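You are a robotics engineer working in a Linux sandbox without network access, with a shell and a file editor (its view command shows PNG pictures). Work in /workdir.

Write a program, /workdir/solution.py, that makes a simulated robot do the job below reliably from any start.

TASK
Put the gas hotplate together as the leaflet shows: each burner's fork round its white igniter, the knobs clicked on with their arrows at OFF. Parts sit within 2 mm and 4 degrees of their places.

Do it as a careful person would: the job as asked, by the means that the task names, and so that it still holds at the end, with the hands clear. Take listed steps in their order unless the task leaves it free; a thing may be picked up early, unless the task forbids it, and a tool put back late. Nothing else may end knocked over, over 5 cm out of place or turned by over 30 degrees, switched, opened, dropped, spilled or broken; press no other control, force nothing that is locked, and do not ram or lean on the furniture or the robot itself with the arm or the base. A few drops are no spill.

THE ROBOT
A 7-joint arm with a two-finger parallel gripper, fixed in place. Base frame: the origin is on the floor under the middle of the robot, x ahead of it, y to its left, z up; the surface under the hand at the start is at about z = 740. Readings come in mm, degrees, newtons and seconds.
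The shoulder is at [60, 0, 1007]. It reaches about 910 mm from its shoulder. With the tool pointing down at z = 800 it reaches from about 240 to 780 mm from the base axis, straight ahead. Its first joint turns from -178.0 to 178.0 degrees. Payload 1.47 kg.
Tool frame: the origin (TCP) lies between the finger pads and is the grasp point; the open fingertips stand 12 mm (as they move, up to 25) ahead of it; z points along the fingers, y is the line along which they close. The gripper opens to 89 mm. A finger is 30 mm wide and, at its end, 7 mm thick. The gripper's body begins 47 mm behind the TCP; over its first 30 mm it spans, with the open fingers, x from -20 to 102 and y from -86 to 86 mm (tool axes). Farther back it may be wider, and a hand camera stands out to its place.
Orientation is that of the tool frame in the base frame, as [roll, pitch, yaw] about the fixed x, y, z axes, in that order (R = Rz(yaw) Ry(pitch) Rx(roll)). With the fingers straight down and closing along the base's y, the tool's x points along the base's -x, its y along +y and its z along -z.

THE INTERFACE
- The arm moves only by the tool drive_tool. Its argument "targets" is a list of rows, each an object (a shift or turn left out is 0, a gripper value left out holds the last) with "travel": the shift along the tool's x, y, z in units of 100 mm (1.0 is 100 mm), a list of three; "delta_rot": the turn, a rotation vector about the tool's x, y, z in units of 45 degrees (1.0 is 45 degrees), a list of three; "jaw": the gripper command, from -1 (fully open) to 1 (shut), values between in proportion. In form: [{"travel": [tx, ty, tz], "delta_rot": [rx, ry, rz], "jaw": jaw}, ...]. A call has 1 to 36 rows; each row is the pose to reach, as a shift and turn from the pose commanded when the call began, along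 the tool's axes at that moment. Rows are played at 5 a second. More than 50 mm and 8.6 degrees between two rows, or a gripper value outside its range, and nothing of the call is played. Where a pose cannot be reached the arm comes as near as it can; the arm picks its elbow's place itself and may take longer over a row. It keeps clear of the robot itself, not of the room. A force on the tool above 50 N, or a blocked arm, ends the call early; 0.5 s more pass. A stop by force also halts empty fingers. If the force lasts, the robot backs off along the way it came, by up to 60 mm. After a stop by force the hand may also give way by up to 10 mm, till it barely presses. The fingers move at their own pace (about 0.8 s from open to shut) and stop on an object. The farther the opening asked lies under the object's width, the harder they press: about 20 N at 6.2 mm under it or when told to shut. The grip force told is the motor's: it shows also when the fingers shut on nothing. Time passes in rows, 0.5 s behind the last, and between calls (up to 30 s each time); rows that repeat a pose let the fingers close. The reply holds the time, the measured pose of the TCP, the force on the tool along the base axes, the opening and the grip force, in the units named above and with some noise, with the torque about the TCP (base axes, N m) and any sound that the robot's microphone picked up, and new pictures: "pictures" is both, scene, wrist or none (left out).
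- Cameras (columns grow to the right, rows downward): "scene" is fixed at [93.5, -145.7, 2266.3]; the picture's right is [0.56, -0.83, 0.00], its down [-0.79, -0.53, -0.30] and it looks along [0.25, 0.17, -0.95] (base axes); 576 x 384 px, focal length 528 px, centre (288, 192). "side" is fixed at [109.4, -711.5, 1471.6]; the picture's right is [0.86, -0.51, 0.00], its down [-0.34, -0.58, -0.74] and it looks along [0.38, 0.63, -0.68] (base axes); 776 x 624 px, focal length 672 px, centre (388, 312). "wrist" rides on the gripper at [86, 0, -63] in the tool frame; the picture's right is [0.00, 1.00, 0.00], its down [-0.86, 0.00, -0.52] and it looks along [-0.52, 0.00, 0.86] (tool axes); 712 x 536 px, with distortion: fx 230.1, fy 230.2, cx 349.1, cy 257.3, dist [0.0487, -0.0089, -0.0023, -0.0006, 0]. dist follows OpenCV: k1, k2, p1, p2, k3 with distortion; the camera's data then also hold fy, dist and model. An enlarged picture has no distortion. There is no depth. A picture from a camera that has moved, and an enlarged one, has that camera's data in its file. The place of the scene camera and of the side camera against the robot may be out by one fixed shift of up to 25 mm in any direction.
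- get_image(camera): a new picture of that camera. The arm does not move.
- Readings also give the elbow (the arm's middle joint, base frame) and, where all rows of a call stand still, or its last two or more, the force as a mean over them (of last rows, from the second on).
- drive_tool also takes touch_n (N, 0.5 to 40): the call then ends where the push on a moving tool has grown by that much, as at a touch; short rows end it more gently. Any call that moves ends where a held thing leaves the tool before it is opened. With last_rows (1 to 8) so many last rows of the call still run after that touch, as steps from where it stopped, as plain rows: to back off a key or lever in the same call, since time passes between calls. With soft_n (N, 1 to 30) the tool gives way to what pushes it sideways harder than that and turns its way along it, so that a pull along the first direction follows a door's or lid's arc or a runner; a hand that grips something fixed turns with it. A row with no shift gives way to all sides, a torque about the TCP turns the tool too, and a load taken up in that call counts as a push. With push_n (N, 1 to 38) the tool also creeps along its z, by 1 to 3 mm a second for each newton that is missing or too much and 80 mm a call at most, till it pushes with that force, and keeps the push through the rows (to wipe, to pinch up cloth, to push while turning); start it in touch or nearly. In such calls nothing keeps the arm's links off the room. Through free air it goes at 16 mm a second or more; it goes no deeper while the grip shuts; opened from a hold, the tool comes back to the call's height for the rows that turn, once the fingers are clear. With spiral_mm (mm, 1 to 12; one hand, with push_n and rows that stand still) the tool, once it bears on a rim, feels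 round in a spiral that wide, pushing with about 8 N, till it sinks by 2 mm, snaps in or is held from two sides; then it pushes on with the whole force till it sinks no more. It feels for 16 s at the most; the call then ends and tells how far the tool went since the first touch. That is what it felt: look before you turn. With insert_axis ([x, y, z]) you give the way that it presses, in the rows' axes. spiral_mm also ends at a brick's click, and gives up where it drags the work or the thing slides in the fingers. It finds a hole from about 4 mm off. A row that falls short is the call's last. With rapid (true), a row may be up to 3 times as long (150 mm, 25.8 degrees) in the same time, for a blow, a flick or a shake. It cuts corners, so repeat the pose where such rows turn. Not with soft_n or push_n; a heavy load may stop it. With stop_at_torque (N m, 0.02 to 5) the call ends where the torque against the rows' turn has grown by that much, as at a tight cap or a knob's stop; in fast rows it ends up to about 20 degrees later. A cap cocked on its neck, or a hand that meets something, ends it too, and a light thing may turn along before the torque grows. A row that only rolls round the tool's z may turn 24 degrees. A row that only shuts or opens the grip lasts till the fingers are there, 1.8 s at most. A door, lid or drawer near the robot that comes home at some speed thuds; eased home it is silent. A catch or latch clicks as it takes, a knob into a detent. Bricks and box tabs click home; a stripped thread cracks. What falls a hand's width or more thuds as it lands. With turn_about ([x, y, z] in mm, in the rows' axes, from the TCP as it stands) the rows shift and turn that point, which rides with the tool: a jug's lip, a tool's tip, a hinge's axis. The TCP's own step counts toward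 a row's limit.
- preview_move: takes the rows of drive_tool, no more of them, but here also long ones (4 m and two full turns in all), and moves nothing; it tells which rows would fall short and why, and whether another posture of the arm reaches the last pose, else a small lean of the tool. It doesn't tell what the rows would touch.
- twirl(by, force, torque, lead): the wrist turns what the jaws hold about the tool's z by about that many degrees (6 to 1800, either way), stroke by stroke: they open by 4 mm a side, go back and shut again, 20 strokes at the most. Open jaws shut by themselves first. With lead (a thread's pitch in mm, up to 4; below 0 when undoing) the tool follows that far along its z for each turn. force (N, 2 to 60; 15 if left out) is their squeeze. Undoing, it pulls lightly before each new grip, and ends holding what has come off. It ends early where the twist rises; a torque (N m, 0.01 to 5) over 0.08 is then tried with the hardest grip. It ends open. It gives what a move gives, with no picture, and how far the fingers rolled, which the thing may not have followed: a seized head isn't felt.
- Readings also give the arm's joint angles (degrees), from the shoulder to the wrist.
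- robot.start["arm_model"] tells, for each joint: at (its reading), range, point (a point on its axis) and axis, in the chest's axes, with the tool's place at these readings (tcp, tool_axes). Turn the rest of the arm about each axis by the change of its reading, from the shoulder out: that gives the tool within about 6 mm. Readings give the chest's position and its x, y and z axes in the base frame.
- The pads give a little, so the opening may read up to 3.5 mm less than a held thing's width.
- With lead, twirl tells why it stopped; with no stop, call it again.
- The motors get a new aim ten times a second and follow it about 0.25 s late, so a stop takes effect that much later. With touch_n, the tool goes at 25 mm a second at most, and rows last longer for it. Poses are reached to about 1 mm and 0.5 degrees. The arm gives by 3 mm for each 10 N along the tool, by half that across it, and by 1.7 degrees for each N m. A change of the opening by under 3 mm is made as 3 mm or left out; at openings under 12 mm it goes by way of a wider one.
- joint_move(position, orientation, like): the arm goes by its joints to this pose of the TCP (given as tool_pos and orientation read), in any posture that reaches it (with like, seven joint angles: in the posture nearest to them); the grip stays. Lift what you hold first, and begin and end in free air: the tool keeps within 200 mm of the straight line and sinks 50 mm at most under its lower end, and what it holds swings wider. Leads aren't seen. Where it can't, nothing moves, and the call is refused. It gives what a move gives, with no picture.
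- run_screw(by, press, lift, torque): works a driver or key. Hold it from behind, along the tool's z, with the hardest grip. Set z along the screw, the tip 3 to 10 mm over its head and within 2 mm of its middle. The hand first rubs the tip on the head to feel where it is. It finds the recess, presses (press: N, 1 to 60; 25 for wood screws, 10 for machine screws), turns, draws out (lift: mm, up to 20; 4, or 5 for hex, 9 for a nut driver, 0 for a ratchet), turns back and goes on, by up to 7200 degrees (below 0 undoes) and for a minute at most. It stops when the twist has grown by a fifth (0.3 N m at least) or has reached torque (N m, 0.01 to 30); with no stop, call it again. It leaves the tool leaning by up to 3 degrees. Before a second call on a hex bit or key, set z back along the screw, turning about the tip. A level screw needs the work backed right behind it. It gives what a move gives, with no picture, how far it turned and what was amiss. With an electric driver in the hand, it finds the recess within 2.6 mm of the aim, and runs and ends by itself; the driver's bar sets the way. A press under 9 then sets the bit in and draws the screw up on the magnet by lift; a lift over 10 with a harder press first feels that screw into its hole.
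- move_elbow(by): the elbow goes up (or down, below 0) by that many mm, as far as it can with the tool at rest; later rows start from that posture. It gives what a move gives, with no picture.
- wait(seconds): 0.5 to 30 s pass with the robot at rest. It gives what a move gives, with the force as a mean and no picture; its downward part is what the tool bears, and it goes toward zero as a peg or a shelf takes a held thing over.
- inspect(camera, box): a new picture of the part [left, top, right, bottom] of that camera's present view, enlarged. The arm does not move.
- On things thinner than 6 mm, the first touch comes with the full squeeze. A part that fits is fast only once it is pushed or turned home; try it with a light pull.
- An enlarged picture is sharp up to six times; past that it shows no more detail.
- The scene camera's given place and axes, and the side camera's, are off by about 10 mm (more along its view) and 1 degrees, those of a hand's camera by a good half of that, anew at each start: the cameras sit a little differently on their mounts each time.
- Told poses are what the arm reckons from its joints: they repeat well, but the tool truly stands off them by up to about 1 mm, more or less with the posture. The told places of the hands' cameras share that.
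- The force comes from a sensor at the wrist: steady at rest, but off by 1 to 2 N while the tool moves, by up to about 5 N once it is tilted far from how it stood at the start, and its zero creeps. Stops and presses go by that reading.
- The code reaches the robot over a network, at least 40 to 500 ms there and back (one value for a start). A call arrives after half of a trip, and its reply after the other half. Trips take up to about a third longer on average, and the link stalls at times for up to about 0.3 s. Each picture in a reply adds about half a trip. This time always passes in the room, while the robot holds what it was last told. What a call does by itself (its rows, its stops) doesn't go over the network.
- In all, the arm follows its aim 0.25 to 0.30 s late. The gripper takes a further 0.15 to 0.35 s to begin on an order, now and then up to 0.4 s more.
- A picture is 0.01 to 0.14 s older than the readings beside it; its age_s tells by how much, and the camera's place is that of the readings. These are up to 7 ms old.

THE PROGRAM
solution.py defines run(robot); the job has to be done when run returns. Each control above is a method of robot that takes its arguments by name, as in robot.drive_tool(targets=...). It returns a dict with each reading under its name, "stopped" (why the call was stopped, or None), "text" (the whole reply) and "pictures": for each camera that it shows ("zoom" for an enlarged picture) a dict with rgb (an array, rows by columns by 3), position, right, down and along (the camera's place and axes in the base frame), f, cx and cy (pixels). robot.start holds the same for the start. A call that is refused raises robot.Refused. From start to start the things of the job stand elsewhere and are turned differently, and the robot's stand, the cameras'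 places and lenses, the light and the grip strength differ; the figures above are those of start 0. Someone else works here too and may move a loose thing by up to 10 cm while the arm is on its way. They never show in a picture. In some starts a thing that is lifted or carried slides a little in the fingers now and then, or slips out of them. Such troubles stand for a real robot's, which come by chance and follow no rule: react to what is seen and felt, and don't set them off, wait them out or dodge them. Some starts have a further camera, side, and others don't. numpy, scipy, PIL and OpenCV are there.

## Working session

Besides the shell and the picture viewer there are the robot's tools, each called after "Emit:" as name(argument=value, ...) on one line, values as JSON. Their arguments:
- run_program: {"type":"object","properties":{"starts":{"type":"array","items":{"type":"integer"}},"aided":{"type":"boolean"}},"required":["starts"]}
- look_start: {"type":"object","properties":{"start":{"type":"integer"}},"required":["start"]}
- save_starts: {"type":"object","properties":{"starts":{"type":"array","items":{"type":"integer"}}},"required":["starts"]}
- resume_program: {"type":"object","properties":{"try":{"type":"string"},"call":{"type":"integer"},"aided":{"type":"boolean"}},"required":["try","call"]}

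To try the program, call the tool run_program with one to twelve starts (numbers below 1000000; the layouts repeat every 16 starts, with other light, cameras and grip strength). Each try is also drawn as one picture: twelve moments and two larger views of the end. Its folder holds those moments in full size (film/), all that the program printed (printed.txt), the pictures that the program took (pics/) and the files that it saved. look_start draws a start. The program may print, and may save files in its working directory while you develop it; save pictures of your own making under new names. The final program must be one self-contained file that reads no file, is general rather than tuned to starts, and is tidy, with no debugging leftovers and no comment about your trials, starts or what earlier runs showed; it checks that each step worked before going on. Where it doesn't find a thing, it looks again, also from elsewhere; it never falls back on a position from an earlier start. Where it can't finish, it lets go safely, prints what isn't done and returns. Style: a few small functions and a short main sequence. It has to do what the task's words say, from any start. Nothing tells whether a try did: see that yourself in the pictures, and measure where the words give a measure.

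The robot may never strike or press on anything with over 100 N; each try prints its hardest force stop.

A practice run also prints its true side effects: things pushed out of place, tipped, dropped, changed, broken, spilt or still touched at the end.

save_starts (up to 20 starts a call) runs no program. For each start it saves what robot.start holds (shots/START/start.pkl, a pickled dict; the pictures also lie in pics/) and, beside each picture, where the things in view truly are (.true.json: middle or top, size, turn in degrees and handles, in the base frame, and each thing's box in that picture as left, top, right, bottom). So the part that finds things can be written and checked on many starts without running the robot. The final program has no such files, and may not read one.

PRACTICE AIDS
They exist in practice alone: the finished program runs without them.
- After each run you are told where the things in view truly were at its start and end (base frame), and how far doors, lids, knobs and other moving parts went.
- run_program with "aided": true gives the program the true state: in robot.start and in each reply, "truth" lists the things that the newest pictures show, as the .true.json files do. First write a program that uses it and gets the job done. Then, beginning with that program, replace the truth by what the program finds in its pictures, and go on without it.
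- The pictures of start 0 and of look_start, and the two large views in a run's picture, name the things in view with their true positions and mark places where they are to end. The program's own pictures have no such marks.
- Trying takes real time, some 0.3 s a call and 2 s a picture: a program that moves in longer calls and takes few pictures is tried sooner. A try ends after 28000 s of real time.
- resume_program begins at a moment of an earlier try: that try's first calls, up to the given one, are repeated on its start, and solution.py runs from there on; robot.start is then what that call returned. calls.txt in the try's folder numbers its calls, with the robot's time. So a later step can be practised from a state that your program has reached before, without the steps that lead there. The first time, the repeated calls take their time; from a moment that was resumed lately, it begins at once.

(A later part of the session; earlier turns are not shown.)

Emit:
run_program(starts=[1001,1002,1003,1004,1005,1006,1007,1008,1009,1010,1011,1012])

```text
start 1001: the program ran to its end; ended at 1122 s after 604 calls; force stops 0; side effects: none; picture: runs/036_start1001/film.png
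truly, at the start (base frame, mm): hotplate base middle [446.0, 70.0, 789.0], turned -90.0 degrees; large drip ring middle [352.0, 416.0, 747.0], turned -82.0 degrees; large burner body middle [720.0, 270.0, 756.0], turned -15.0 degrees; large flame ring middle [690.0, 126.0, 748.0], turned -82.0 degrees; black ring cap middle [709.0, -16.0, 747.0], turned -151.0 degrees; inner flame crown middle [440.0, 592.0, 750.0], turned -121.0 degrees; inner burner disc middle [341.0, 659.0, 747.0], turned -62.0 degrees; large grate middle [734.0, 474.0, 774.0], turned -98.0 degrees; small drip ring middle [342.0, -268.0, 747.0], turned -82.0 degrees; small burner body middle [746.0, -226.0, 755.0], turned 145.0 degrees; small flame ring middle [853.0, -227.0, 748.0], turned -143.0 degrees; small burner disc middle [691.0, -417.0, 747.0], turned -90.0 degrees; small grate middle [542.0, -275.0, 774.0], turned -87.0 degrees; red gas knob middle [385.0, -390.0, 754.0], turned -90.0 degrees; red gas knob middle [323.0, -495.0, 754.0], turned 162.0 degrees; red gas knob middle [420.0, -513.0, 754.0], turned 130.0 degrees
truly, at the end (base frame, mm): hotplate base middle [446.0, 70.0, 789.0], turned -90.0 degrees; large drip ring middle [472.0, 180.0, 807.0], turned -112.0 degrees; large burner body middle [467.0, 180.0, 822.0], turned -90.0 degrees; large flame ring middle [474.0, 180.0, 834.0], turned -71.0 degrees; black ring cap middle [473.0, 180.0, 843.0], turned -122.0 degrees; inner flame crown middle [474.0, 180.0, 836.0], turned -161.0 degrees; inner burner disc middle [474.0, 179.0, 847.0], turned -110.0 degrees; large grate middle [474.0, 180.0, 834.0], turned -180.0 degrees; small drip ring middle [473.0, -55.0, 807.0], turned -52.0 degrees; small burner body middle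 [467.0, -54.0, 821.0], turned -91.0 degrees; small flame ring middle [474.0, -55.0, 834.0], turned 165.0 degrees; small burner disc middle [474.0, -55.0, 843.0], turned -80.0 degrees; small grate middle [474.0, -55.0, 834.0], turned -90.0 degrees; red gas knob middle [322.0, 230.0, 817.0], turned -90.0 degrees; red gas knob middle [322.0, -55.0, 817.0], turned -90.0 degrees; red gas knob middle [322.0, 130.0, 817.0], turned -90.0 degrees
Trying again: the fingers did not close on the small burner body
The hotplate is put together.

start 1002: the program ran to its end; ended at 840 s after 573 calls; force stops 0; side effects: none; picture: runs/036_start1002/film.png
truly, at the start (base frame, mm): hotplate base middle [445.0, 70.0, 789.0], turned -90.0 degrees; large drip ring middle [362.0, 451.0, 747.0], turned 104.0 degrees; large burner body middle [721.0, 265.0, 756.0], turned -51.0 degrees; large flame ring middle [711.0, 101.0, 748.0], turned -86.0 degrees; black ring cap middle [698.0, -44.0, 747.0], turned -80.0 degrees; inner flame crown middle [415.0, 654.0, 750.0], turned -40.0 degrees; inner burner disc middle [523.0, 340.0, 747.0], turned 57.0 degrees; large grate middle [698.0, 489.0, 774.0], turned 18.0 degrees; small drip ring middle [352.0, -270.0, 747.0], turned -89.0 degrees; small burner body middle [684.0, -166.0, 755.0], turned -34.0 degrees; small flame ring middle [755.0, -267.0, 748.0], turned 80.0 degrees; small burner disc middle [796.0, -414.0, 747.0], turned -62.0 degrees; small grate middle [561.0, -343.0, 774.0], turned 126.0 degrees; red gas knob middle [311.0, -458.0, 754.0], turned -2.0 degrees; red gas knob middle [286.0, -402.0, 754.0], turned 132.0 degrees; red gas knob middle [405.0, -509.0, 754.0], turned -133.0 degrees
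truly, at the end (base frame, mm): hotplate base middle [445.0, 70.0, 789.0], turned -90.0 degrees; large drip ring middle [473.0, 181.0, 807.0], turned 64.0 degrees; large burner body middle [467.0, 180.0, 822.0], turned -89.0 degrees; large flame ring middle [473.0, 181.0, 834.0], turned -66.0 degrees; black ring cap middle [474.0, 181.0, 843.0], turned -53.0 degrees; inner flame crown middle [474.0, 180.0, 836.0], turned -59.0 degrees; inner burner disc middle [474.0, 180.0, 847.0], turned -3.0 degrees; large grate middle [473.0, 181.0, 834.0], turned 0.0 degrees; small drip ring middle [473.0, -54.0, 807.0], turned -60.0 degrees; small burner body middle [467.0, -55.0, 821.0], turned -91.0 degrees; small flame ring middle [473.0, -55.0, 834.0], turned 67.0 degrees; small burner disc middle [473.0, -55.0, 843.0], turned -70.0 degrees; small grate middle [473.0, -55.0, 834.0], turned -180.0 degrees; red gas knob middle [322.0, 130.0, 817.0], turned -90.0 degrees; red gas knob middle [322.0, 230.0, 817.0], turned -90.0 degrees; red gas knob middle [322.0, -55.0, 817.0], turned -90.0 degrees
Trying again: the arm did not get to its goal: stopped in row 5: the held thing left the tool; the commanded pose is now the measured one
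The hotplate is put together.

start 1003: the program ran to its end; ended at 1578 s after 860 calls; force stops 0; side effects: none; picture: runs/036_start1003/film.png
truly, at the start (base frame, mm): hotplate base middle [446.0, -30.0, 789.0], turned -90.0 degrees; large drip ring middle [310.0, 346.0, 747.0], turned -86.0 degrees; large burner body middle [719.0, 179.0, 756.0], turned -78.0 degrees; large flame ring middle [699.0, 33.0, 748.0], turned -84.0 degrees; black ring cap middle [693.0, -134.0, 747.0], turned -111.0 degrees; inner flame crown middle [300.0, 489.0, 750.0], turned -115.0 degrees; inner burner disc middle [523.0, 254.0, 747.0], turned 71.0 degrees; large grate middle [587.0, 426.0, 774.0], turned 10.0 degrees; small drip ring middle [357.0, -378.0, 747.0], turned -72.0 degrees; small burner body middle [696.0, -260.0, 755.0], turned -95.0 degrees; small flame ring middle [799.0, -424.0, 748.0], turned 83.0 degrees; small burner disc middle [710.0, -396.0, 747.0], turned 162.0 degrees; small grate middle [547.0, -373.0, 774.0], turned 90.0 degrees; red gas knob middle [374.0, -516.0, 754.0], turned 95.0 degrees; red gas knob middle [526.0, -497.0, 754.0], turned 22.0 degrees; red gas knob middle [437.0, -567.0, 754.0], turned -127.0 degrees
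truly, at the end (base frame, mm): hotplate base middle [446.0, -30.0, 789.0], turned -90.0 degrees; large drip ring middle [474.0, 80.0, 807.0], turned -127.0 degrees; large burner body middle [467.0, 80.0, 822.0], turned -89.0 degrees; large flame ring middle [473.0, 80.0, 834.0], turned -74.0 degrees; black ring cap middle [693.0, -134.0, 747.0], turned -111.0 degrees; inner flame crown middle [472.0, 80.0, 836.0], turned -164.0 degrees; inner burner disc middle [523.0, 254.0, 747.0], turned 71.0 degrees; large grate middle [587.0, 426.0, 774.0], turned 10.0 degrees; small drip ring middle [473.0, -154.0, 807.0], turned -42.0 degrees; small burner body middle [467.0, -155.0, 821.0], turned -91.0 degrees; small flame ring middle [895.0, -423.0, 748.0], turned 84.0 degrees; small burner disc middle [710.0, -396.0, 747.0], turned 162.0 degrees; small grate middle [547.0, -373.0, 774.0], turned 90.0 degrees; red gas knob middle [374.0, -516.0, 754.0], turned 95.0 degrees; red gas knob middle [526.0, -497.0, 754.0], turned 22.0 degrees; red gas knob middle [437.0, -567.0, 754.0], turned -127.0 degrees
Trying again: the small flame ring is not where it should be
Trying again: the arm did not get to its goal: out of reach
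Trying again: the arm did not get to its goal: out of reach
Trying again: the arm did not get to its goal: out of reach
Trying again: the arm did not get to its goal: out of reach
Trying again: the arm did not get to its goal: out of reach
Trying again: the arm did not get to its goal: out of reach
Trying again: the arm did not get to its goal: out of reach
Trying again: the arm did not get to its goal: out of reach
Trying again: the arm did not get to its goal: out of reach
Trying again: the arm did not get to its goal: out of reach
Trying again: the arm did not get to its goal: out of reach
Trying again: the arm did not get to its goal: out of reach
Stopped: the small flame ring could not be put on. Not in place: small flame ring, inner burner disc, black ring cap, small burner disc, large grate, small grate, red gas knob, red gas knob, red gas knob

start 1004: the program ran to its end; ended at 1135 s after 705 calls; force stops 0; side effects: none; picture: runs/036_start1004/film.png
truly, at the start (base frame, mm): hotplate base middle [428.0, 57.0, 789.0], turned -87.0 degrees; large drip ring middle [391.0, 428.0, 747.0], turned -70.0 degrees; large burner body middle [693.0, 252.0, 756.0], turned -90.0 degrees; large flame ring middle [692.0, 108.0, 748.0], turned -172.0 degrees; black ring cap middle [673.0, -19.0, 747.0], turned -91.0 degrees; inner flame crown middle [407.0, 588.0, 750.0], turned -172.0 degrees; inner burner disc middle [338.0, 591.0, 747.0], turned -149.0 degrees; large grate middle [680.0, 478.0, 774.0], turned 21.0 degrees; small drip ring middle [392.0, -266.0, 747.0], turned 1.0 degrees; small burner body middle [723.0, -134.0, 755.0], turned 76.0 degrees; small flame ring middle [618.0, -480.0, 748.0], turned 97.0 degrees; small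 burner disc middle [822.0, -283.0, 747.0], turned 119.0 degrees; small grate middle [625.0, -292.0, 774.0], turned -96.0 degrees; red gas knob middle [276.0, -507.0, 754.0], turned -20.0 degrees; red gas knob middle [354.0, -427.0, 754.0], turned -75.0 degrees; red gas knob middle [431.0, -443.0, 754.0], turned 28.0 degrees
truly, at the end (base frame, mm): hotplate base middle [428.0, 57.0, 789.0], turned -87.0 degrees; large drip ring middle [448.0, 168.0, 807.0], turned -92.0 degrees; large burner body middle [443.0, 168.0, 822.0], turned -86.0 degrees; large flame ring middle [449.0, 169.0, 834.0], turned -148.0 degrees; black ring cap middle [448.0, 168.0, 843.0], turned -57.0 degrees; inner flame crown middle [449.0, 168.0, 836.0], turned 150.0 degrees; inner burner disc middle [448.0, 168.0, 847.0], turned 174.0 degrees; large grate middle [448.0, 168.0, 834.0], turned 3.0 degrees; small drip ring middle [463.0, -65.0, 807.0], turned 33.0 degrees; small burner body middle [457.0, -66.0, 821.0], turned -87.0 degrees; small flame ring middle [463.0, -66.0, 834.0], turned 148.0 degrees; small burner disc middle [463.0, -66.0, 843.0], turned 73.0 degrees; small grate middle [464.0, -66.0, 834.0], turned -87.0 degrees; red gas knob middle [312.0, -75.0, 817.0], turned -86.0 degrees; red gas knob middle [301.0, 110.0, 817.0], turned -87.0 degrees; red gas knob middle [295.0, 209.0, 817.0], turned -87.0 degrees
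Trying again: the fingers did not close on the large drip ring
Trying again: the arm did not get to its goal: stopped in row 6: the held thing left the tool; the commanded pose is now the measured one
The hotplate is put together.

start 1005: the program ran to its end; ended at 1129 s after 816 calls; force stops 0; side effects: none; picture: runs/036_start1005/film.png
truly, at the start (base frame, mm): hotplate base middle [473.0, 37.0, 789.0], turned -90.0 degrees; large drip ring middle [454.0, 384.0, 747.0], turned -98.0 degrees; large burner body middle [742.0, 205.0, 756.0], turned -53.0 degrees; large flame ring middle [738.0, 67.0, 748.0], turned -91.0 degrees; black ring cap middle [785.0, -59.0, 747.0], turned 75.0 degrees; inner flame crown middle [313.0, 327.0, 750.0], turned 144.0 degrees; inner burner disc middle [485.0, 543.0, 747.0], turned 45.0 degrees; large grate middle [706.0, 505.0, 774.0], turned -74.0 degrees; small drip ring middle [394.0, -338.0, 747.0], turned -91.0 degrees; small burner body middle [748.0, -177.0, 755.0], turned 83.0 degrees; small flame ring middle [767.0, -264.0, 748.0], turned 2.0 degrees; small burner disc middle [807.0, -403.0, 747.0], turned -60.0 degrees; small grate middle [595.0, -370.0, 774.0], turned -106.0 degrees; red gas knob middle [305.0, -516.0, 754.0], turned 64.0 degrees; red gas knob middle [416.0, -478.0, 754.0], turned 83.0 degrees; red gas knob middle [430.0, -565.0, 754.0], turned -167.0 degrees
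truly, at the end (base frame, mm): hotplate base middle [473.0, 37.0, 789.0], turned -90.0 degrees; large drip ring middle [501.0, 146.0, 807.0], turned -118.0 degrees; large burner body middle [495.0, 147.0, 822.0], turned -89.0 degrees; large flame ring middle [501.0, 146.0, 834.0], turned -18.0 degrees; black ring cap middle [501.0, 146.0, 843.0], turned 174.0 degrees; inner flame crown middle [501.0, 147.0, 836.0], turned 112.0 degrees; inner burner disc middle [501.0, 146.0, 847.0], turned 16.0 degrees; large grate middle [501.0, 147.0, 834.0], turned -90.0 degrees; small drip ring middle [500.0, -88.0, 807.0], turned -63.0 degrees; small burner body middle [493.0, -88.0, 821.0], turned -90.0 degrees; small flame ring middle [499.0, -89.0, 834.0], turned 31.0 degrees; small burner disc middle [499.0, -88.0, 843.0], turned -9.0 degrees; small grate middle [500.0, -88.0, 834.0], turned 0.0 degrees; red gas knob middle [349.0, -88.0, 817.0], turned -90.0 degrees; red gas knob middle [349.0, 97.0, 817.0], turned -90.0 degrees; red gas knob middle [350.0, 197.0, 817.0], turned -90.0 degrees
Trying again: the fingers did not close on the large flame ring
The hotplate is put together.

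start 1006: the program ran to its end; ended at 1262 s after 617 calls; force stops 0; side effects: none; picture: runs/036_start1006/film.png
truly, at the start (base frame, mm): hotplate base middle [433.0, 69.0, 789.0], turned -89.0 degrees; large drip ring middle [400.0, 447.0, 747.0], turned -99.0 degrees; large burner body middle [743.0, 239.0, 756.0], turned 92.0 degrees; large flame ring middle [675.0, 115.0, 748.0], turned -97.0 degrees; black ring cap middle [731.0, -9.0, 747.0], turned -88.0 degrees; inner flame crown middle [417.0, 669.0, 750.0], turned 144.0 degrees; inner burner disc middle [381.0, 599.0, 747.0], turned 136.0 degrees; large grate middle [666.0, 525.0, 774.0], turned -167.0 degrees; small drip ring middle [483.0, -473.0, 747.0], turned -179.0 degrees; small burner body middle [709.0, -233.0, 755.0], turned 100.0 degrees; small flame ring middle [718.0, -134.0, 748.0], turned -48.0 degrees; small burner disc middle [642.0, -463.0, 747.0], turned 89.0 degrees; small grate middle [560.0, -300.0, 774.0], turned -92.0 degrees; red gas knob middle [289.0, -485.0, 754.0], turned 12.0 degrees; red gas knob middle [370.0, -297.0, 754.0], turned 77.0 degrees; red gas knob middle [438.0, -323.0, 754.0], turned -112.0 degrees
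truly, at the end (base frame, mm): hotplate base middle [433.0, 69.0, 789.0], turned -89.0 degrees; large drip ring middle [458.0, 180.0, 807.0], turned -128.0 degrees; large burner body middle [452.0, 180.0, 822.0], turned -88.0 degrees; large flame ring middle [459.0, 180.0, 834.0], turned -86.0 degrees; black ring cap middle [459.0, 181.0, 843.0], turned -57.0 degrees; inner flame crown middle [459.0, 180.0, 836.0], turned 96.0 degrees; inner burner disc middle [458.0, 179.0, 847.0], turned 100.0 degrees; large grate middle [459.0, 180.0, 834.0], turned -179.0 degrees; small drip ring middle [462.0, -55.0, 807.0], turned -141.0 degrees; small burner body middle [457.0, -55.0, 821.0], turned -90.0 degrees; small flame ring middle [463.0, -55.0, 834.0], turned -47.0 degrees; small burner disc middle [464.0, -55.0, 843.0], turned 140.0 degrees; small grate middle [463.0, -56.0, 834.0], turned -89.0 degrees; red gas knob middle [312.0, -58.0, 817.0], turned -89.0 degrees; red gas knob middle [308.0, 127.0, 817.0], turned -89.0 degrees; red gas knob middle [307.0, 227.0, 817.0], turned -89.0 degrees
Trying again: the arm did not get to its goal: stopped in row 5: the held thing left the tool; the commanded pose is now the measured one
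Trying again: the arm did not get to its goal: stopped in row 7: the held thing left the tool; the commanded pose is now the measured one
Trying again: the fingers did not close on the inner flame crown
The hotplate is put together.

start 1007: the program ran to its end; ended at 717 s after 461 calls; force stops 0; side effects: none; picture: runs/036_start1007/film.png
truly, at the start (base frame, mm): hotplate base middle [433.0, 81.0, 789.0], turned -90.0 degrees; large drip ring middle [357.0, 452.0, 747.0], turned -83.0 degrees; large burner body middle [710.0, 271.0, 756.0], turned -79.0 degrees; large flame ring middle [672.0, 119.0, 748.0], turned -92.0 degrees; black ring cap middle [748.0, -15.0, 747.0], turned 158.0 degrees; inner flame crown middle [303.0, 616.0, 750.0], turned -149.0 degrees; inner burner disc middle [443.0, 611.0, 747.0], turned -108.0 degrees; large grate middle [599.0, 454.0, 774.0], turned -90.0 degrees; small drip ring middle [350.0, -244.0, 747.0], turned -11.0 degrees; small burner body middle [709.0, -193.0, 755.0], turned -7.0 degrees; small flame ring middle [753.0, -386.0, 748.0], turned -107.0 degrees; small burner disc middle [813.0, -264.0, 747.0], turned -155.0 degrees; small grate middle [542.0, -278.0, 774.0], turned -97.0 degrees; red gas knob middle [335.0, -385.0, 754.0], turned 2.0 degrees; red gas knob middle [418.0, -452.0, 754.0], turned 24.0 degrees; red gas knob middle [478.0, -426.0, 754.0], turned 156.0 degrees
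truly, at the end (base frame, mm): hotplate base middle [433.0, 81.0, 789.0], turned -90.0 degrees; large drip ring middle [461.0, 192.0, 807.0], turned -122.0 degrees; large burner body middle [455.0, 192.0, 822.0], turned -90.0 degrees; large flame ring middle [461.0, 192.0, 834.0], turned -82.0 degrees; black ring cap middle [461.0, 191.0, 843.0], turned 167.0 degrees; inner flame crown middle [461.0, 191.0, 836.0], turned 172.0 degrees; inner burner disc middle [462.0, 190.0, 847.0], turned -136.0 degrees; large grate middle [461.0, 191.0, 834.0], turned -90.0 degrees; small drip ring middle [460.0, -43.0, 807.0], turned 20.0 degrees; small burner body middle [454.0, -43.0, 821.0], turned -90.0 degrees; small flame ring middle [460.0, -43.0, 834.0], turned -47.0 degrees; small burner disc middle [460.0, -43.0, 843.0], turned -175.0 degrees; small grate middle [461.0, -44.0, 834.0], turned -90.0 degrees; red gas knob middle [309.0, -44.0, 817.0], turned -90.0 degrees; red gas knob middle [309.0, 141.0, 817.0], turned -90.0 degrees; red gas knob middle [309.0, 241.0, 817.0], turned -90.0 degrees
The hotplate is put together.

start 1008: the program ran to its end; ended at 939 s after 642 calls; force stops 0; side effects: none; picture: runs/036_start1008/film.png
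truly, at the start (base frame, mm): hotplate base middle [426.0, 122.0, 789.0], turned 88.0 degrees; large drip ring middle [411.0, 509.0, 747.0], turned 97.0 degrees; large burner body middle [750.0, 301.0, 756.0], turned 108.0 degrees; large flame ring middle [680.0, 170.0, 748.0], turned -90.0 degrees; black ring cap middle [742.0, 43.0, 747.0], turned -101.0 degrees; inner flame crown middle [274.0, 681.0, 750.0], turned -152.0 degrees; inner burner disc middle [365.0, 654.0, 747.0], turned 168.0 degrees; large grate middle [637.0, 587.0, 774.0], turned -175.0 degrees; small drip ring middle [372.0, -210.0, 747.0], turned -86.0 degrees; small burner body middle [797.0, -256.0, 755.0], turned 107.0 degrees; small flame ring middle [655.0, -87.0, 748.0], turned 162.0 degrees; small burner disc middle [637.0, -418.0, 747.0], turned 25.0 degrees; small grate middle [599.0, -252.0, 774.0], turned -91.0 degrees; red gas knob middle [332.0, -419.0, 754.0], turned 69.0 degrees; red gas knob middle [371.0, -328.0, 754.0], turned -137.0 degrees; red gas knob middle [463.0, -330.0, 754.0], turned 150.0 degrees
truly, at the end (base frame, mm): hotplate base middle [426.0, 122.0, 789.0], turned 88.0 degrees; large drip ring middle [395.0, 13.0, 807.0], turned 35.0 degrees; large burner body middle [401.0, 13.0, 822.0], turned 88.0 degrees; large flame ring middle [395.0, 13.0, 834.0], turned -102.0 degrees; black ring cap middle [395.0, 13.0, 843.0], turned -111.0 degrees; inner flame crown middle [395.0, 12.0, 836.0], turned 135.0 degrees; inner burner disc middle [395.0, 12.0, 847.0], turned 80.0 degrees; large grate middle [396.0, 13.0, 834.0], turned 88.0 degrees; small drip ring middle [402.0, 247.0, 807.0], turned -18.0 degrees; small burner body middle [409.0, 248.0,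 821.0], turned 88.0 degrees; small flame ring middle [403.0, 249.0, 834.0], turned -150.0 degrees; small burner disc middle [403.0, 248.0, 843.0], turned 102.0 degrees; small grate middle [403.0, 248.0, 834.0], turned -92.0 degrees; red gas knob middle [553.0, 243.0, 817.0], turned 88.0 degrees; red gas knob middle [544.0, -42.0, 817.0], turned 88.0 degrees; red gas knob middle [547.0, 58.0, 817.0], turned 88.0 degrees
Trying again: the fingers did not close on the inner burner disc
The hotplate is put together.

start 1009: the program ran to its end; ended at 964 s after 454 calls; force stops 0; side effects: none; picture: runs/036_start1009/film.png
truly, at the start (base frame, mm): hotplate base middle [428.0, 54.0, 789.0], turned -89.0 degrees; large drip ring middle [409.0, 417.0, 747.0], turned -94.0 degrees; large burner body middle [698.0, 254.0, 756.0], turned -77.0 degrees; large flame ring middle [723.0, 119.0, 748.0], turned -89.0 degrees; black ring cap middle [734.0, -19.0, 747.0], turned -3.0 degrees; inner flame crown middle [432.0, 553.0, 750.0], turned -74.0 degrees; inner burner disc middle [316.0, 598.0, 747.0], turned 27.0 degrees; large grate middle [700.0, 552.0, 774.0], turned -155.0 degrees; small drip ring middle [337.0, -276.0, 747.0], turned -91.0 degrees; small burner body middle [712.0, -134.0, 755.0], turned -66.0 degrees; small flame ring middle [715.0, -294.0, 748.0], turned -69.0 degrees; small burner disc middle [789.0, -393.0, 747.0], turned -169.0 degrees; small grate middle [539.0, -299.0, 774.0], turned -104.0 degrees; red gas knob middle [338.0, -448.0, 754.0], turned 173.0 degrees; red gas knob middle [476.0, -533.0, 754.0], turned 39.0 degrees; red gas knob middle [399.0, -471.0, 754.0], turned 15.0 degrees
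truly, at the end (base frame, mm): hotplate base middle [428.0, 54.0, 789.0], turned -89.0 degrees; large drip ring middle [455.0, 164.0, 807.0], turned -123.0 degrees; large burner body middle [449.0, 164.0, 822.0], turned -90.0 degrees; large flame ring middle [455.0, 164.0, 834.0], turned -78.0 degrees; black ring cap middle [455.0, 164.0, 843.0], turned 27.0 degrees; inner flame crown middle [455.0, 165.0, 836.0], turned -114.0 degrees; inner burner disc middle [454.0, 166.0, 847.0], turned -23.0 degrees; large grate middle [455.0, 164.0, 834.0], turned -179.0 degrees; small drip ring middle [457.0, -70.0, 807.0], turned -62.0 degrees; small burner body middle [452.0, -71.0, 821.0], turned -89.0 degrees; small burner disc middle [458.0, -71.0, 843.0], turned -178.0 degrees; small grate middle [458.0, -71.0, 834.0], turned -89.0 degrees; red gas knob middle [304.0, 112.0, 817.0], turned -89.0 degrees; red gas knob middle [306.0, -73.0, 817.0], turned -89.0 degrees; red gas knob middle [303.0, 212.0, 817.0], turned -89.0 degrees
The hotplate is put together.

start 1010: the program ran to its end; ended at 1177 s after 628 calls; force stops 0; side effects: none; picture: runs/036_start1010/film.png
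truly, at the start (base frame, mm): hotplate base middle [419.0, 110.0, 789.0], turned -89.0 degrees; large drip ring middle [457.0, 499.0, 747.0], turned -109.0 degrees; large burner body middle [706.0, 320.0, 756.0], turned -87.0 degrees; large flame ring middle [676.0, 197.0, 748.0], turned -98.0 degrees; black ring cap middle [686.0, -33.0, 747.0], turned -158.0 degrees; inner flame crown middle [408.0, 671.0, 750.0], turned -67.0 degrees; inner burner disc middle [301.0, 614.0, 747.0], turned -25.0 degrees; large grate middle [738.0, 533.0, 774.0], turned -121.0 degrees; small drip ring middle [348.0, -218.0, 747.0], turned -81.0 degrees; small burner body middle [722.0, -167.0, 755.0], turned -175.0 degrees; small flame ring middle [727.0, -333.0, 748.0], turned 114.0 degrees; small burner disc middle [514.0, -421.0, 747.0], turned 78.0 degrees; small grate middle [570.0, -233.0, 774.0], turned -87.0 degrees; red gas knob middle [311.0, -341.0, 754.0], turned -103.0 degrees; red gas knob middle [418.0, -437.0, 754.0], turned 29.0 degrees; red gas knob middle [429.0, -347.0, 754.0], turned 104.0 degrees
truly, at the end (base frame, mm): hotplate base middle [419.0, 110.0, 789.0], turned -89.0 degrees; large drip ring middle [443.0, 220.0, 807.0], turned -142.0 degrees; large burner body middle [438.0, 220.0, 822.0], turned -90.0 degrees; large flame ring middle [445.0, 220.0, 834.0], turned -87.0 degrees; black ring cap middle [445.0, 221.0, 843.0], turned -126.0 degrees; inner flame crown middle [444.0, 221.0, 836.0], turned -115.0 degrees; inner burner disc middle [445.0, 221.0, 847.0], turned -63.0 degrees; large grate middle [444.0, 221.0, 834.0], turned -179.0 degrees; small drip ring middle [449.0, -15.0, 807.0], turned -39.0 degrees; small burner body middle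 [444.0, -14.0, 821.0], turned -89.0 degrees; small flame ring middle [450.0, -14.0, 834.0], turned 159.0 degrees; small burner disc middle [450.0, -15.0, 843.0], turned 120.0 degrees; small grate middle [450.0, -14.0, 834.0], turned -89.0 degrees; red gas knob middle [292.0, 267.0, 817.0], turned -89.0 degrees; red gas knob middle [298.0, -18.0, 817.0], turned -88.0 degrees; red gas knob middle [294.0, 167.0, 817.0], turned -88.0 degrees
Trying again: the fingers did not close on the large drip ring
Trying again: the arm did not get to its goal: stopped in row 12: the held thing left the tool; the commanded pose is now the measured one
Trying again: the arm did not get to its goal: stopped in row 5: the held thing left the tool; the commanded pose is now the measured one
The hotplate is put together.

start 1011: the program ran to its end; ended at 1030 s after 745 calls; force stops 0; side effects: none; picture: runs/036_start1011/film.png
truly, at the start (base frame, mm): hotplate base middle [436.0, 80.0, 789.0], turned -91.0 degrees; large drip ring middle [375.0, 462.0, 747.0], turned -120.0 degrees; large burner body middle [699.0, 301.0, 756.0], turned -67.0 degrees; large flame ring middle [687.0, 102.0, 748.0], turned -89.0 degrees; black ring cap middle [695.0, -30.0, 747.0], turned -85.0 degrees; inner flame crown middle [431.0, 628.0, 750.0], turned 170.0 degrees; inner burner disc middle [304.0, 662.0, 747.0], turned 22.0 degrees; large grate middle [648.0, 533.0, 774.0], turned -65.0 degrees; small drip ring middle [445.0, -269.0, 747.0], turned -91.0 degrees; small burner body middle [652.0, -290.0, 755.0], turned -97.0 degrees; small flame ring middle [751.0, -386.0, 748.0], turned 16.0 degrees; small burner disc middle [807.0, -119.0, 747.0], turned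 161.0 degrees; small grate middle [589.0, -460.0, 774.0], turned -98.0 degrees; red gas knob middle [348.0, -395.0, 754.0], turned 71.0 degrees; red gas knob middle [356.0, -485.0, 754.0], turned 45.0 degrees; red gas knob middle [439.0, -383.0, 754.0], turned -42.0 degrees
truly, at the end (base frame, mm): hotplate base middle [436.0, 80.0, 789.0], turned -91.0 degrees; large drip ring middle [465.0, 189.0, 807.0], turned -141.0 degrees; large burner body middle [459.0, 190.0, 822.0], turned -91.0 degrees; large flame ring middle [465.0, 190.0, 834.0], turned -71.0 degrees; black ring cap middle [465.0, 190.0, 843.0], turned -56.0 degrees; inner flame crown middle [465.0, 189.0, 836.0], turned 145.0 degrees; inner burner disc middle [465.0, 189.0, 847.0], turned -20.0 degrees; large grate middle [465.0, 190.0, 834.0], turned -91.0 degrees; small drip ring middle [461.0, -46.0, 807.0], turned -61.0 degrees; small burner body middle [456.0, -45.0, 821.0], turned -91.0 degrees; small flame ring middle [461.0, -45.0, 834.0], turned 65.0 degrees; small burner disc middle [462.0, -45.0, 843.0], turned 149.0 degrees; small grate middle [462.0, -45.0, 834.0], turned -91.0 degrees; red gas knob middle [313.0, 142.0, 817.0], turned -91.0 degrees; red gas knob middle [310.0, -43.0, 817.0], turned -91.0 degrees; red gas knob middle [315.0, 242.0, 817.0], turned -91.0 degrees
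Trying again: the arm did not get to its goal: stopped in row 5: the held thing left the tool; the commanded pose is now the measured one
Trying again: the arm did not get to its goal: stopped in row 21: the held thing left the tool; the commanded pose is now the measured one
The hotplate is put together.

start 1012: the program ran to its end; ended at 854 s after 521 calls; force stops 0; side effects: none; picture: runs/036_start1012/film.png
truly, at the start (base frame, mm): hotplate base middle [439.0, 85.0, 789.0], turned -91.0 degrees; large drip ring middle [378.0, 445.0, 747.0], turned -77.0 degrees; large burner body middle [694.0, 253.0, 756.0], turned -65.0 degrees; large flame ring middle [701.0, 114.0, 748.0], turned -87.0 degrees; black ring cap middle [720.0, -60.0, 747.0], turned 88.0 degrees; inner flame crown middle [422.0, 663.0, 750.0], turned 89.0 degrees; inner burner disc middle [393.0, 590.0, 747.0], turned -91.0 degrees; large grate middle [672.0, 486.0, 774.0], turned -133.0 degrees; small drip ring middle [364.0, -250.0, 747.0], turned -108.0 degrees; small burner body middle [722.0, -280.0, 755.0], turned -34.0 degrees; small flame ring middle [804.0, -185.0, 748.0], turned -61.0 degrees; small burner disc middle [710.0, -411.0, 747.0], turned -5.0 degrees; small grate middle [558.0, -265.0, 774.0], turned -97.0 degrees; red gas knob middle [350.0, -389.0, 754.0], turned -178.0 degrees; red gas knob middle [377.0, -516.0, 754.0], turned 49.0 degrees; red gas knob middle [456.0, -444.0, 754.0], turned -26.0 degrees
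truly, at the end (base frame, mm): hotplate base middle [440.0, 85.0, 789.0], turned -91.0 degrees; large drip ring middle [468.0, 194.0, 807.0], turned -97.0 degrees; large burner body middle [463.0, 195.0, 822.0], turned -91.0 degrees; large flame ring middle [469.0, 195.0, 834.0], turned -79.0 degrees; black ring cap middle [469.0, 194.0, 843.0], turned 116.0 degrees; inner flame crown middle [468.0, 195.0, 836.0], turned 76.0 degrees; inner burner disc middle [468.0, 196.0, 847.0], turned -122.0 degrees; large grate middle [469.0, 194.0, 834.0], turned 179.0 degrees; small drip ring middle [466.0, -40.0, 807.0], turned -71.0 degrees; small burner body middle [460.0, -40.0, 821.0], turned -90.0 degrees; small flame ring middle [467.0, -40.0, 834.0], turned -92.0 degrees; small burner disc middle [466.0, -40.0, 843.0], turned -16.0 degrees; small grate middle [466.0, -40.0, 834.0], turned -91.0 degrees; red gas knob middle [317.0, 146.0, 817.0], turned -91.0 degrees; red gas knob middle [318.0, 246.0, 817.0], turned -90.0 degrees; red gas knob middle [315.0, -39.0, 817.0], turned -91.0 degrees
The hotplate is put together.
```

```bash
cd /workdir; ls; wc -l solution.py; ls -d runs/* 2>/dev/null | tail -5; ls -d */ | head -50
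```

```text
__pycache__
build.sh
cal1.pkl
cal1b.pkl
cases.pkl
cases2.pkl
dbg
dev.py
devlib.py
geo.py
gr.sh
lg.sh
m.py
mk2.py
mkcases.py
mkflip.py
pics
rec.sh
refine.py
rows149.pkl
rows191.pkl
rows234.pkl
runs
sheet.py
shots
show.py
solution.py
src
src_v15
src_v17
src_v18
src_v19
src_v20
src_v21
src_v22
src_v23
src_v23b
src_v24
src_v25
src_v26
start0
t1.py
t10.py
t11.py
t12.py
t13.py
t14.py
t15.py
t16.py
t17.py
t18.py
t19.py
t2.py
t20.py
t21.py
t22.py
t23.py
t24.py
t25.py
t26.out
t26.pkl
t26.py
t26all.pkl
t27.py
t28.py
t29.py
t3.py
t30.err
t30.out
t30.py
t31.py
t32.py
t33.py
t34.py
t35.py
t36.py
t37.py
t38.py
t39.py
t4.py
t40.py
t41.py
t42.py
t43.py
t44.py
t45.py
t46.py
t47.py
t48.py
t49.pkl
t49.py
t5.py
t50.pkl
t50.py
t51.py
t52.py
t53.py
t54.py
t55.py
t56.py
t6.py
t7.py
t8.py
t9.py
v
1590 solution.py
runs/036_start1008
runs/036_start1009
runs/036_start1010
runs/036_start1011
runs/036_start1012
__pycache__/
dbg/
pics/
runs/
shots/
src/
src_v15/
src_v17/
src_v18/
src_v19/
src_v20/
src_v21/
src_v22/
src_v23/
src_v23b/
src_v24/
src_v25/
src_v26/
start0/
v/
```

```bash
cd /workdir; ls runs/036_start1003; ls runs/036_start1009; cat runs/036_start1009/printed.txt | tail -40; cat t48.py; cat rec.sh
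```

```text
calls.txt
film
film.png
pics
printed.txt
solution.py
calls.txt
film
film.png
pics
printed.txt
solution.py
The hotplate is put together.
# true hotplate pose from knobs + middle; seat errors of the program; final errors of parts
from dev import *
from scipy.optimize import least_squares
MID=(110,-27.4)
def true_base(T,guess):
    hp=[t for t in T if 'hotplate' in t['name']][0]; kn=[t for t in T if 'knob' in t['name'] and abs(t['centre'][2]-817)<1.5]
    src=[MID]; dst=[hp['centre'][:2]]
    for t in kn:
        l=apply(inv(guess),[t['centre']])[0,:2]; s=min(STEMS,key=lambda s:norm(l-s))
        if norm(l-s)<6: src.append(s); dst.append(t['centre'][:2])
    if len(src)<4: return None
    src=np.c_[src,np.zeros(len(src))]
    f=lambda v:(apply(frame(v[0],v[1],800,0,0,v[2]),src)[:,:2]-dst).ravel()
    r=least_squares(f,[*guess[:2,3],heading(guess)]); return frame(r.x[0],r.x[1],800,0,0,r.x[2])
def last_truth(V):
    return max((v.log['truth'] for v in V[-8:] if v.log['truth']),key=len)
if __name__=='__main__':
  for d in sorted(sum([glob.glob(f'runs/{r}_*') for r in sys.argv[1:]],[])):
    L=pickle.load(open(d+'/log.pkl','rb')); T=max((l['truth'] for l in L[-10:][::-1] if l['truth']),key=len)
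    b0=[l['base'] for l in L if l['base'] is not None][0]; b1=L[-1]['base']
    tb=true_base(T,b1)
    if tb is None: print(d,'no knobs'); continue
    def err(b): return (apply(inv(tb)@b,[(0,0,0),(235,0,0)])[:,:2]-[(0,0),(235,0)])
    E=[]
    for t in T:
        if 'hotplate' in t['name'] or 'knob' in t['name']: continue
        l=apply(inv(tb),[t['centre']])[0,:2]+(0,6.05*('body' in t['name'])); l-=(235*(l[0]>117),0); E.append((norm(l),t['name']))
    E.sort(reverse=True)
    print(d[5:],'yaw %5.2f'%wrap(heading(b0)-heading(tb)),err(b0).ravel().round(1),*(['->',err(b1).ravel().round(1)] if not np.allclose(b0,b1) else []),' worst',', '.join('%.1f %s'%e for e in E[:2]))
#!/bin/bash
for d in runs/$1*; do echo "--- $d"; grep -E "^==|DROP|REFOUND|!!|SKIP|seated|TURN|ASIDE|REVIEW|Trace|Error" $d/log.txt | grep -v "on purpose" | grep -v 'REVIEW open: \[\]' | sed -E -e 's/ +/ /g' -e 's/REFOUND (#[0-9]+) \[ ?([0-9-]+)[^ ]* ([0-9-]+)[^ ]* ([0-9]+)[^]]*\] ERR/F\1(\2,\3,\4)/' -e 's/DROP at \[[^]]*\]/D/' -e 's/ASIDE \[[^]]*\]/A/' -e 's/TURN grip tool lean/T/' -e 's/ seated True.*/ OK/' -e 's/ seated False/ BAD/' -e 's/the arm did not get to its goal: //' -e 's/; the commanded.*//' -e 's/SKIPPED.*/SKIP/' -e 's/the (large|small|inner|black|red) [a-z]+( (ring|body|crown|disc|cap|knob))? //' -e 's/stopped in row/@/' -e 's/: the held thing left the tool/ slip/' -e 's/ yaw [0-9.-]+//' -e "s/REVIEW open: /R/" -e "s/'//g" | tr -d '\n' | sed 's/==/\n/g' | grep -vE "^ [a-z ]+ OK$" | cut -c1-${2:-600}; done
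```

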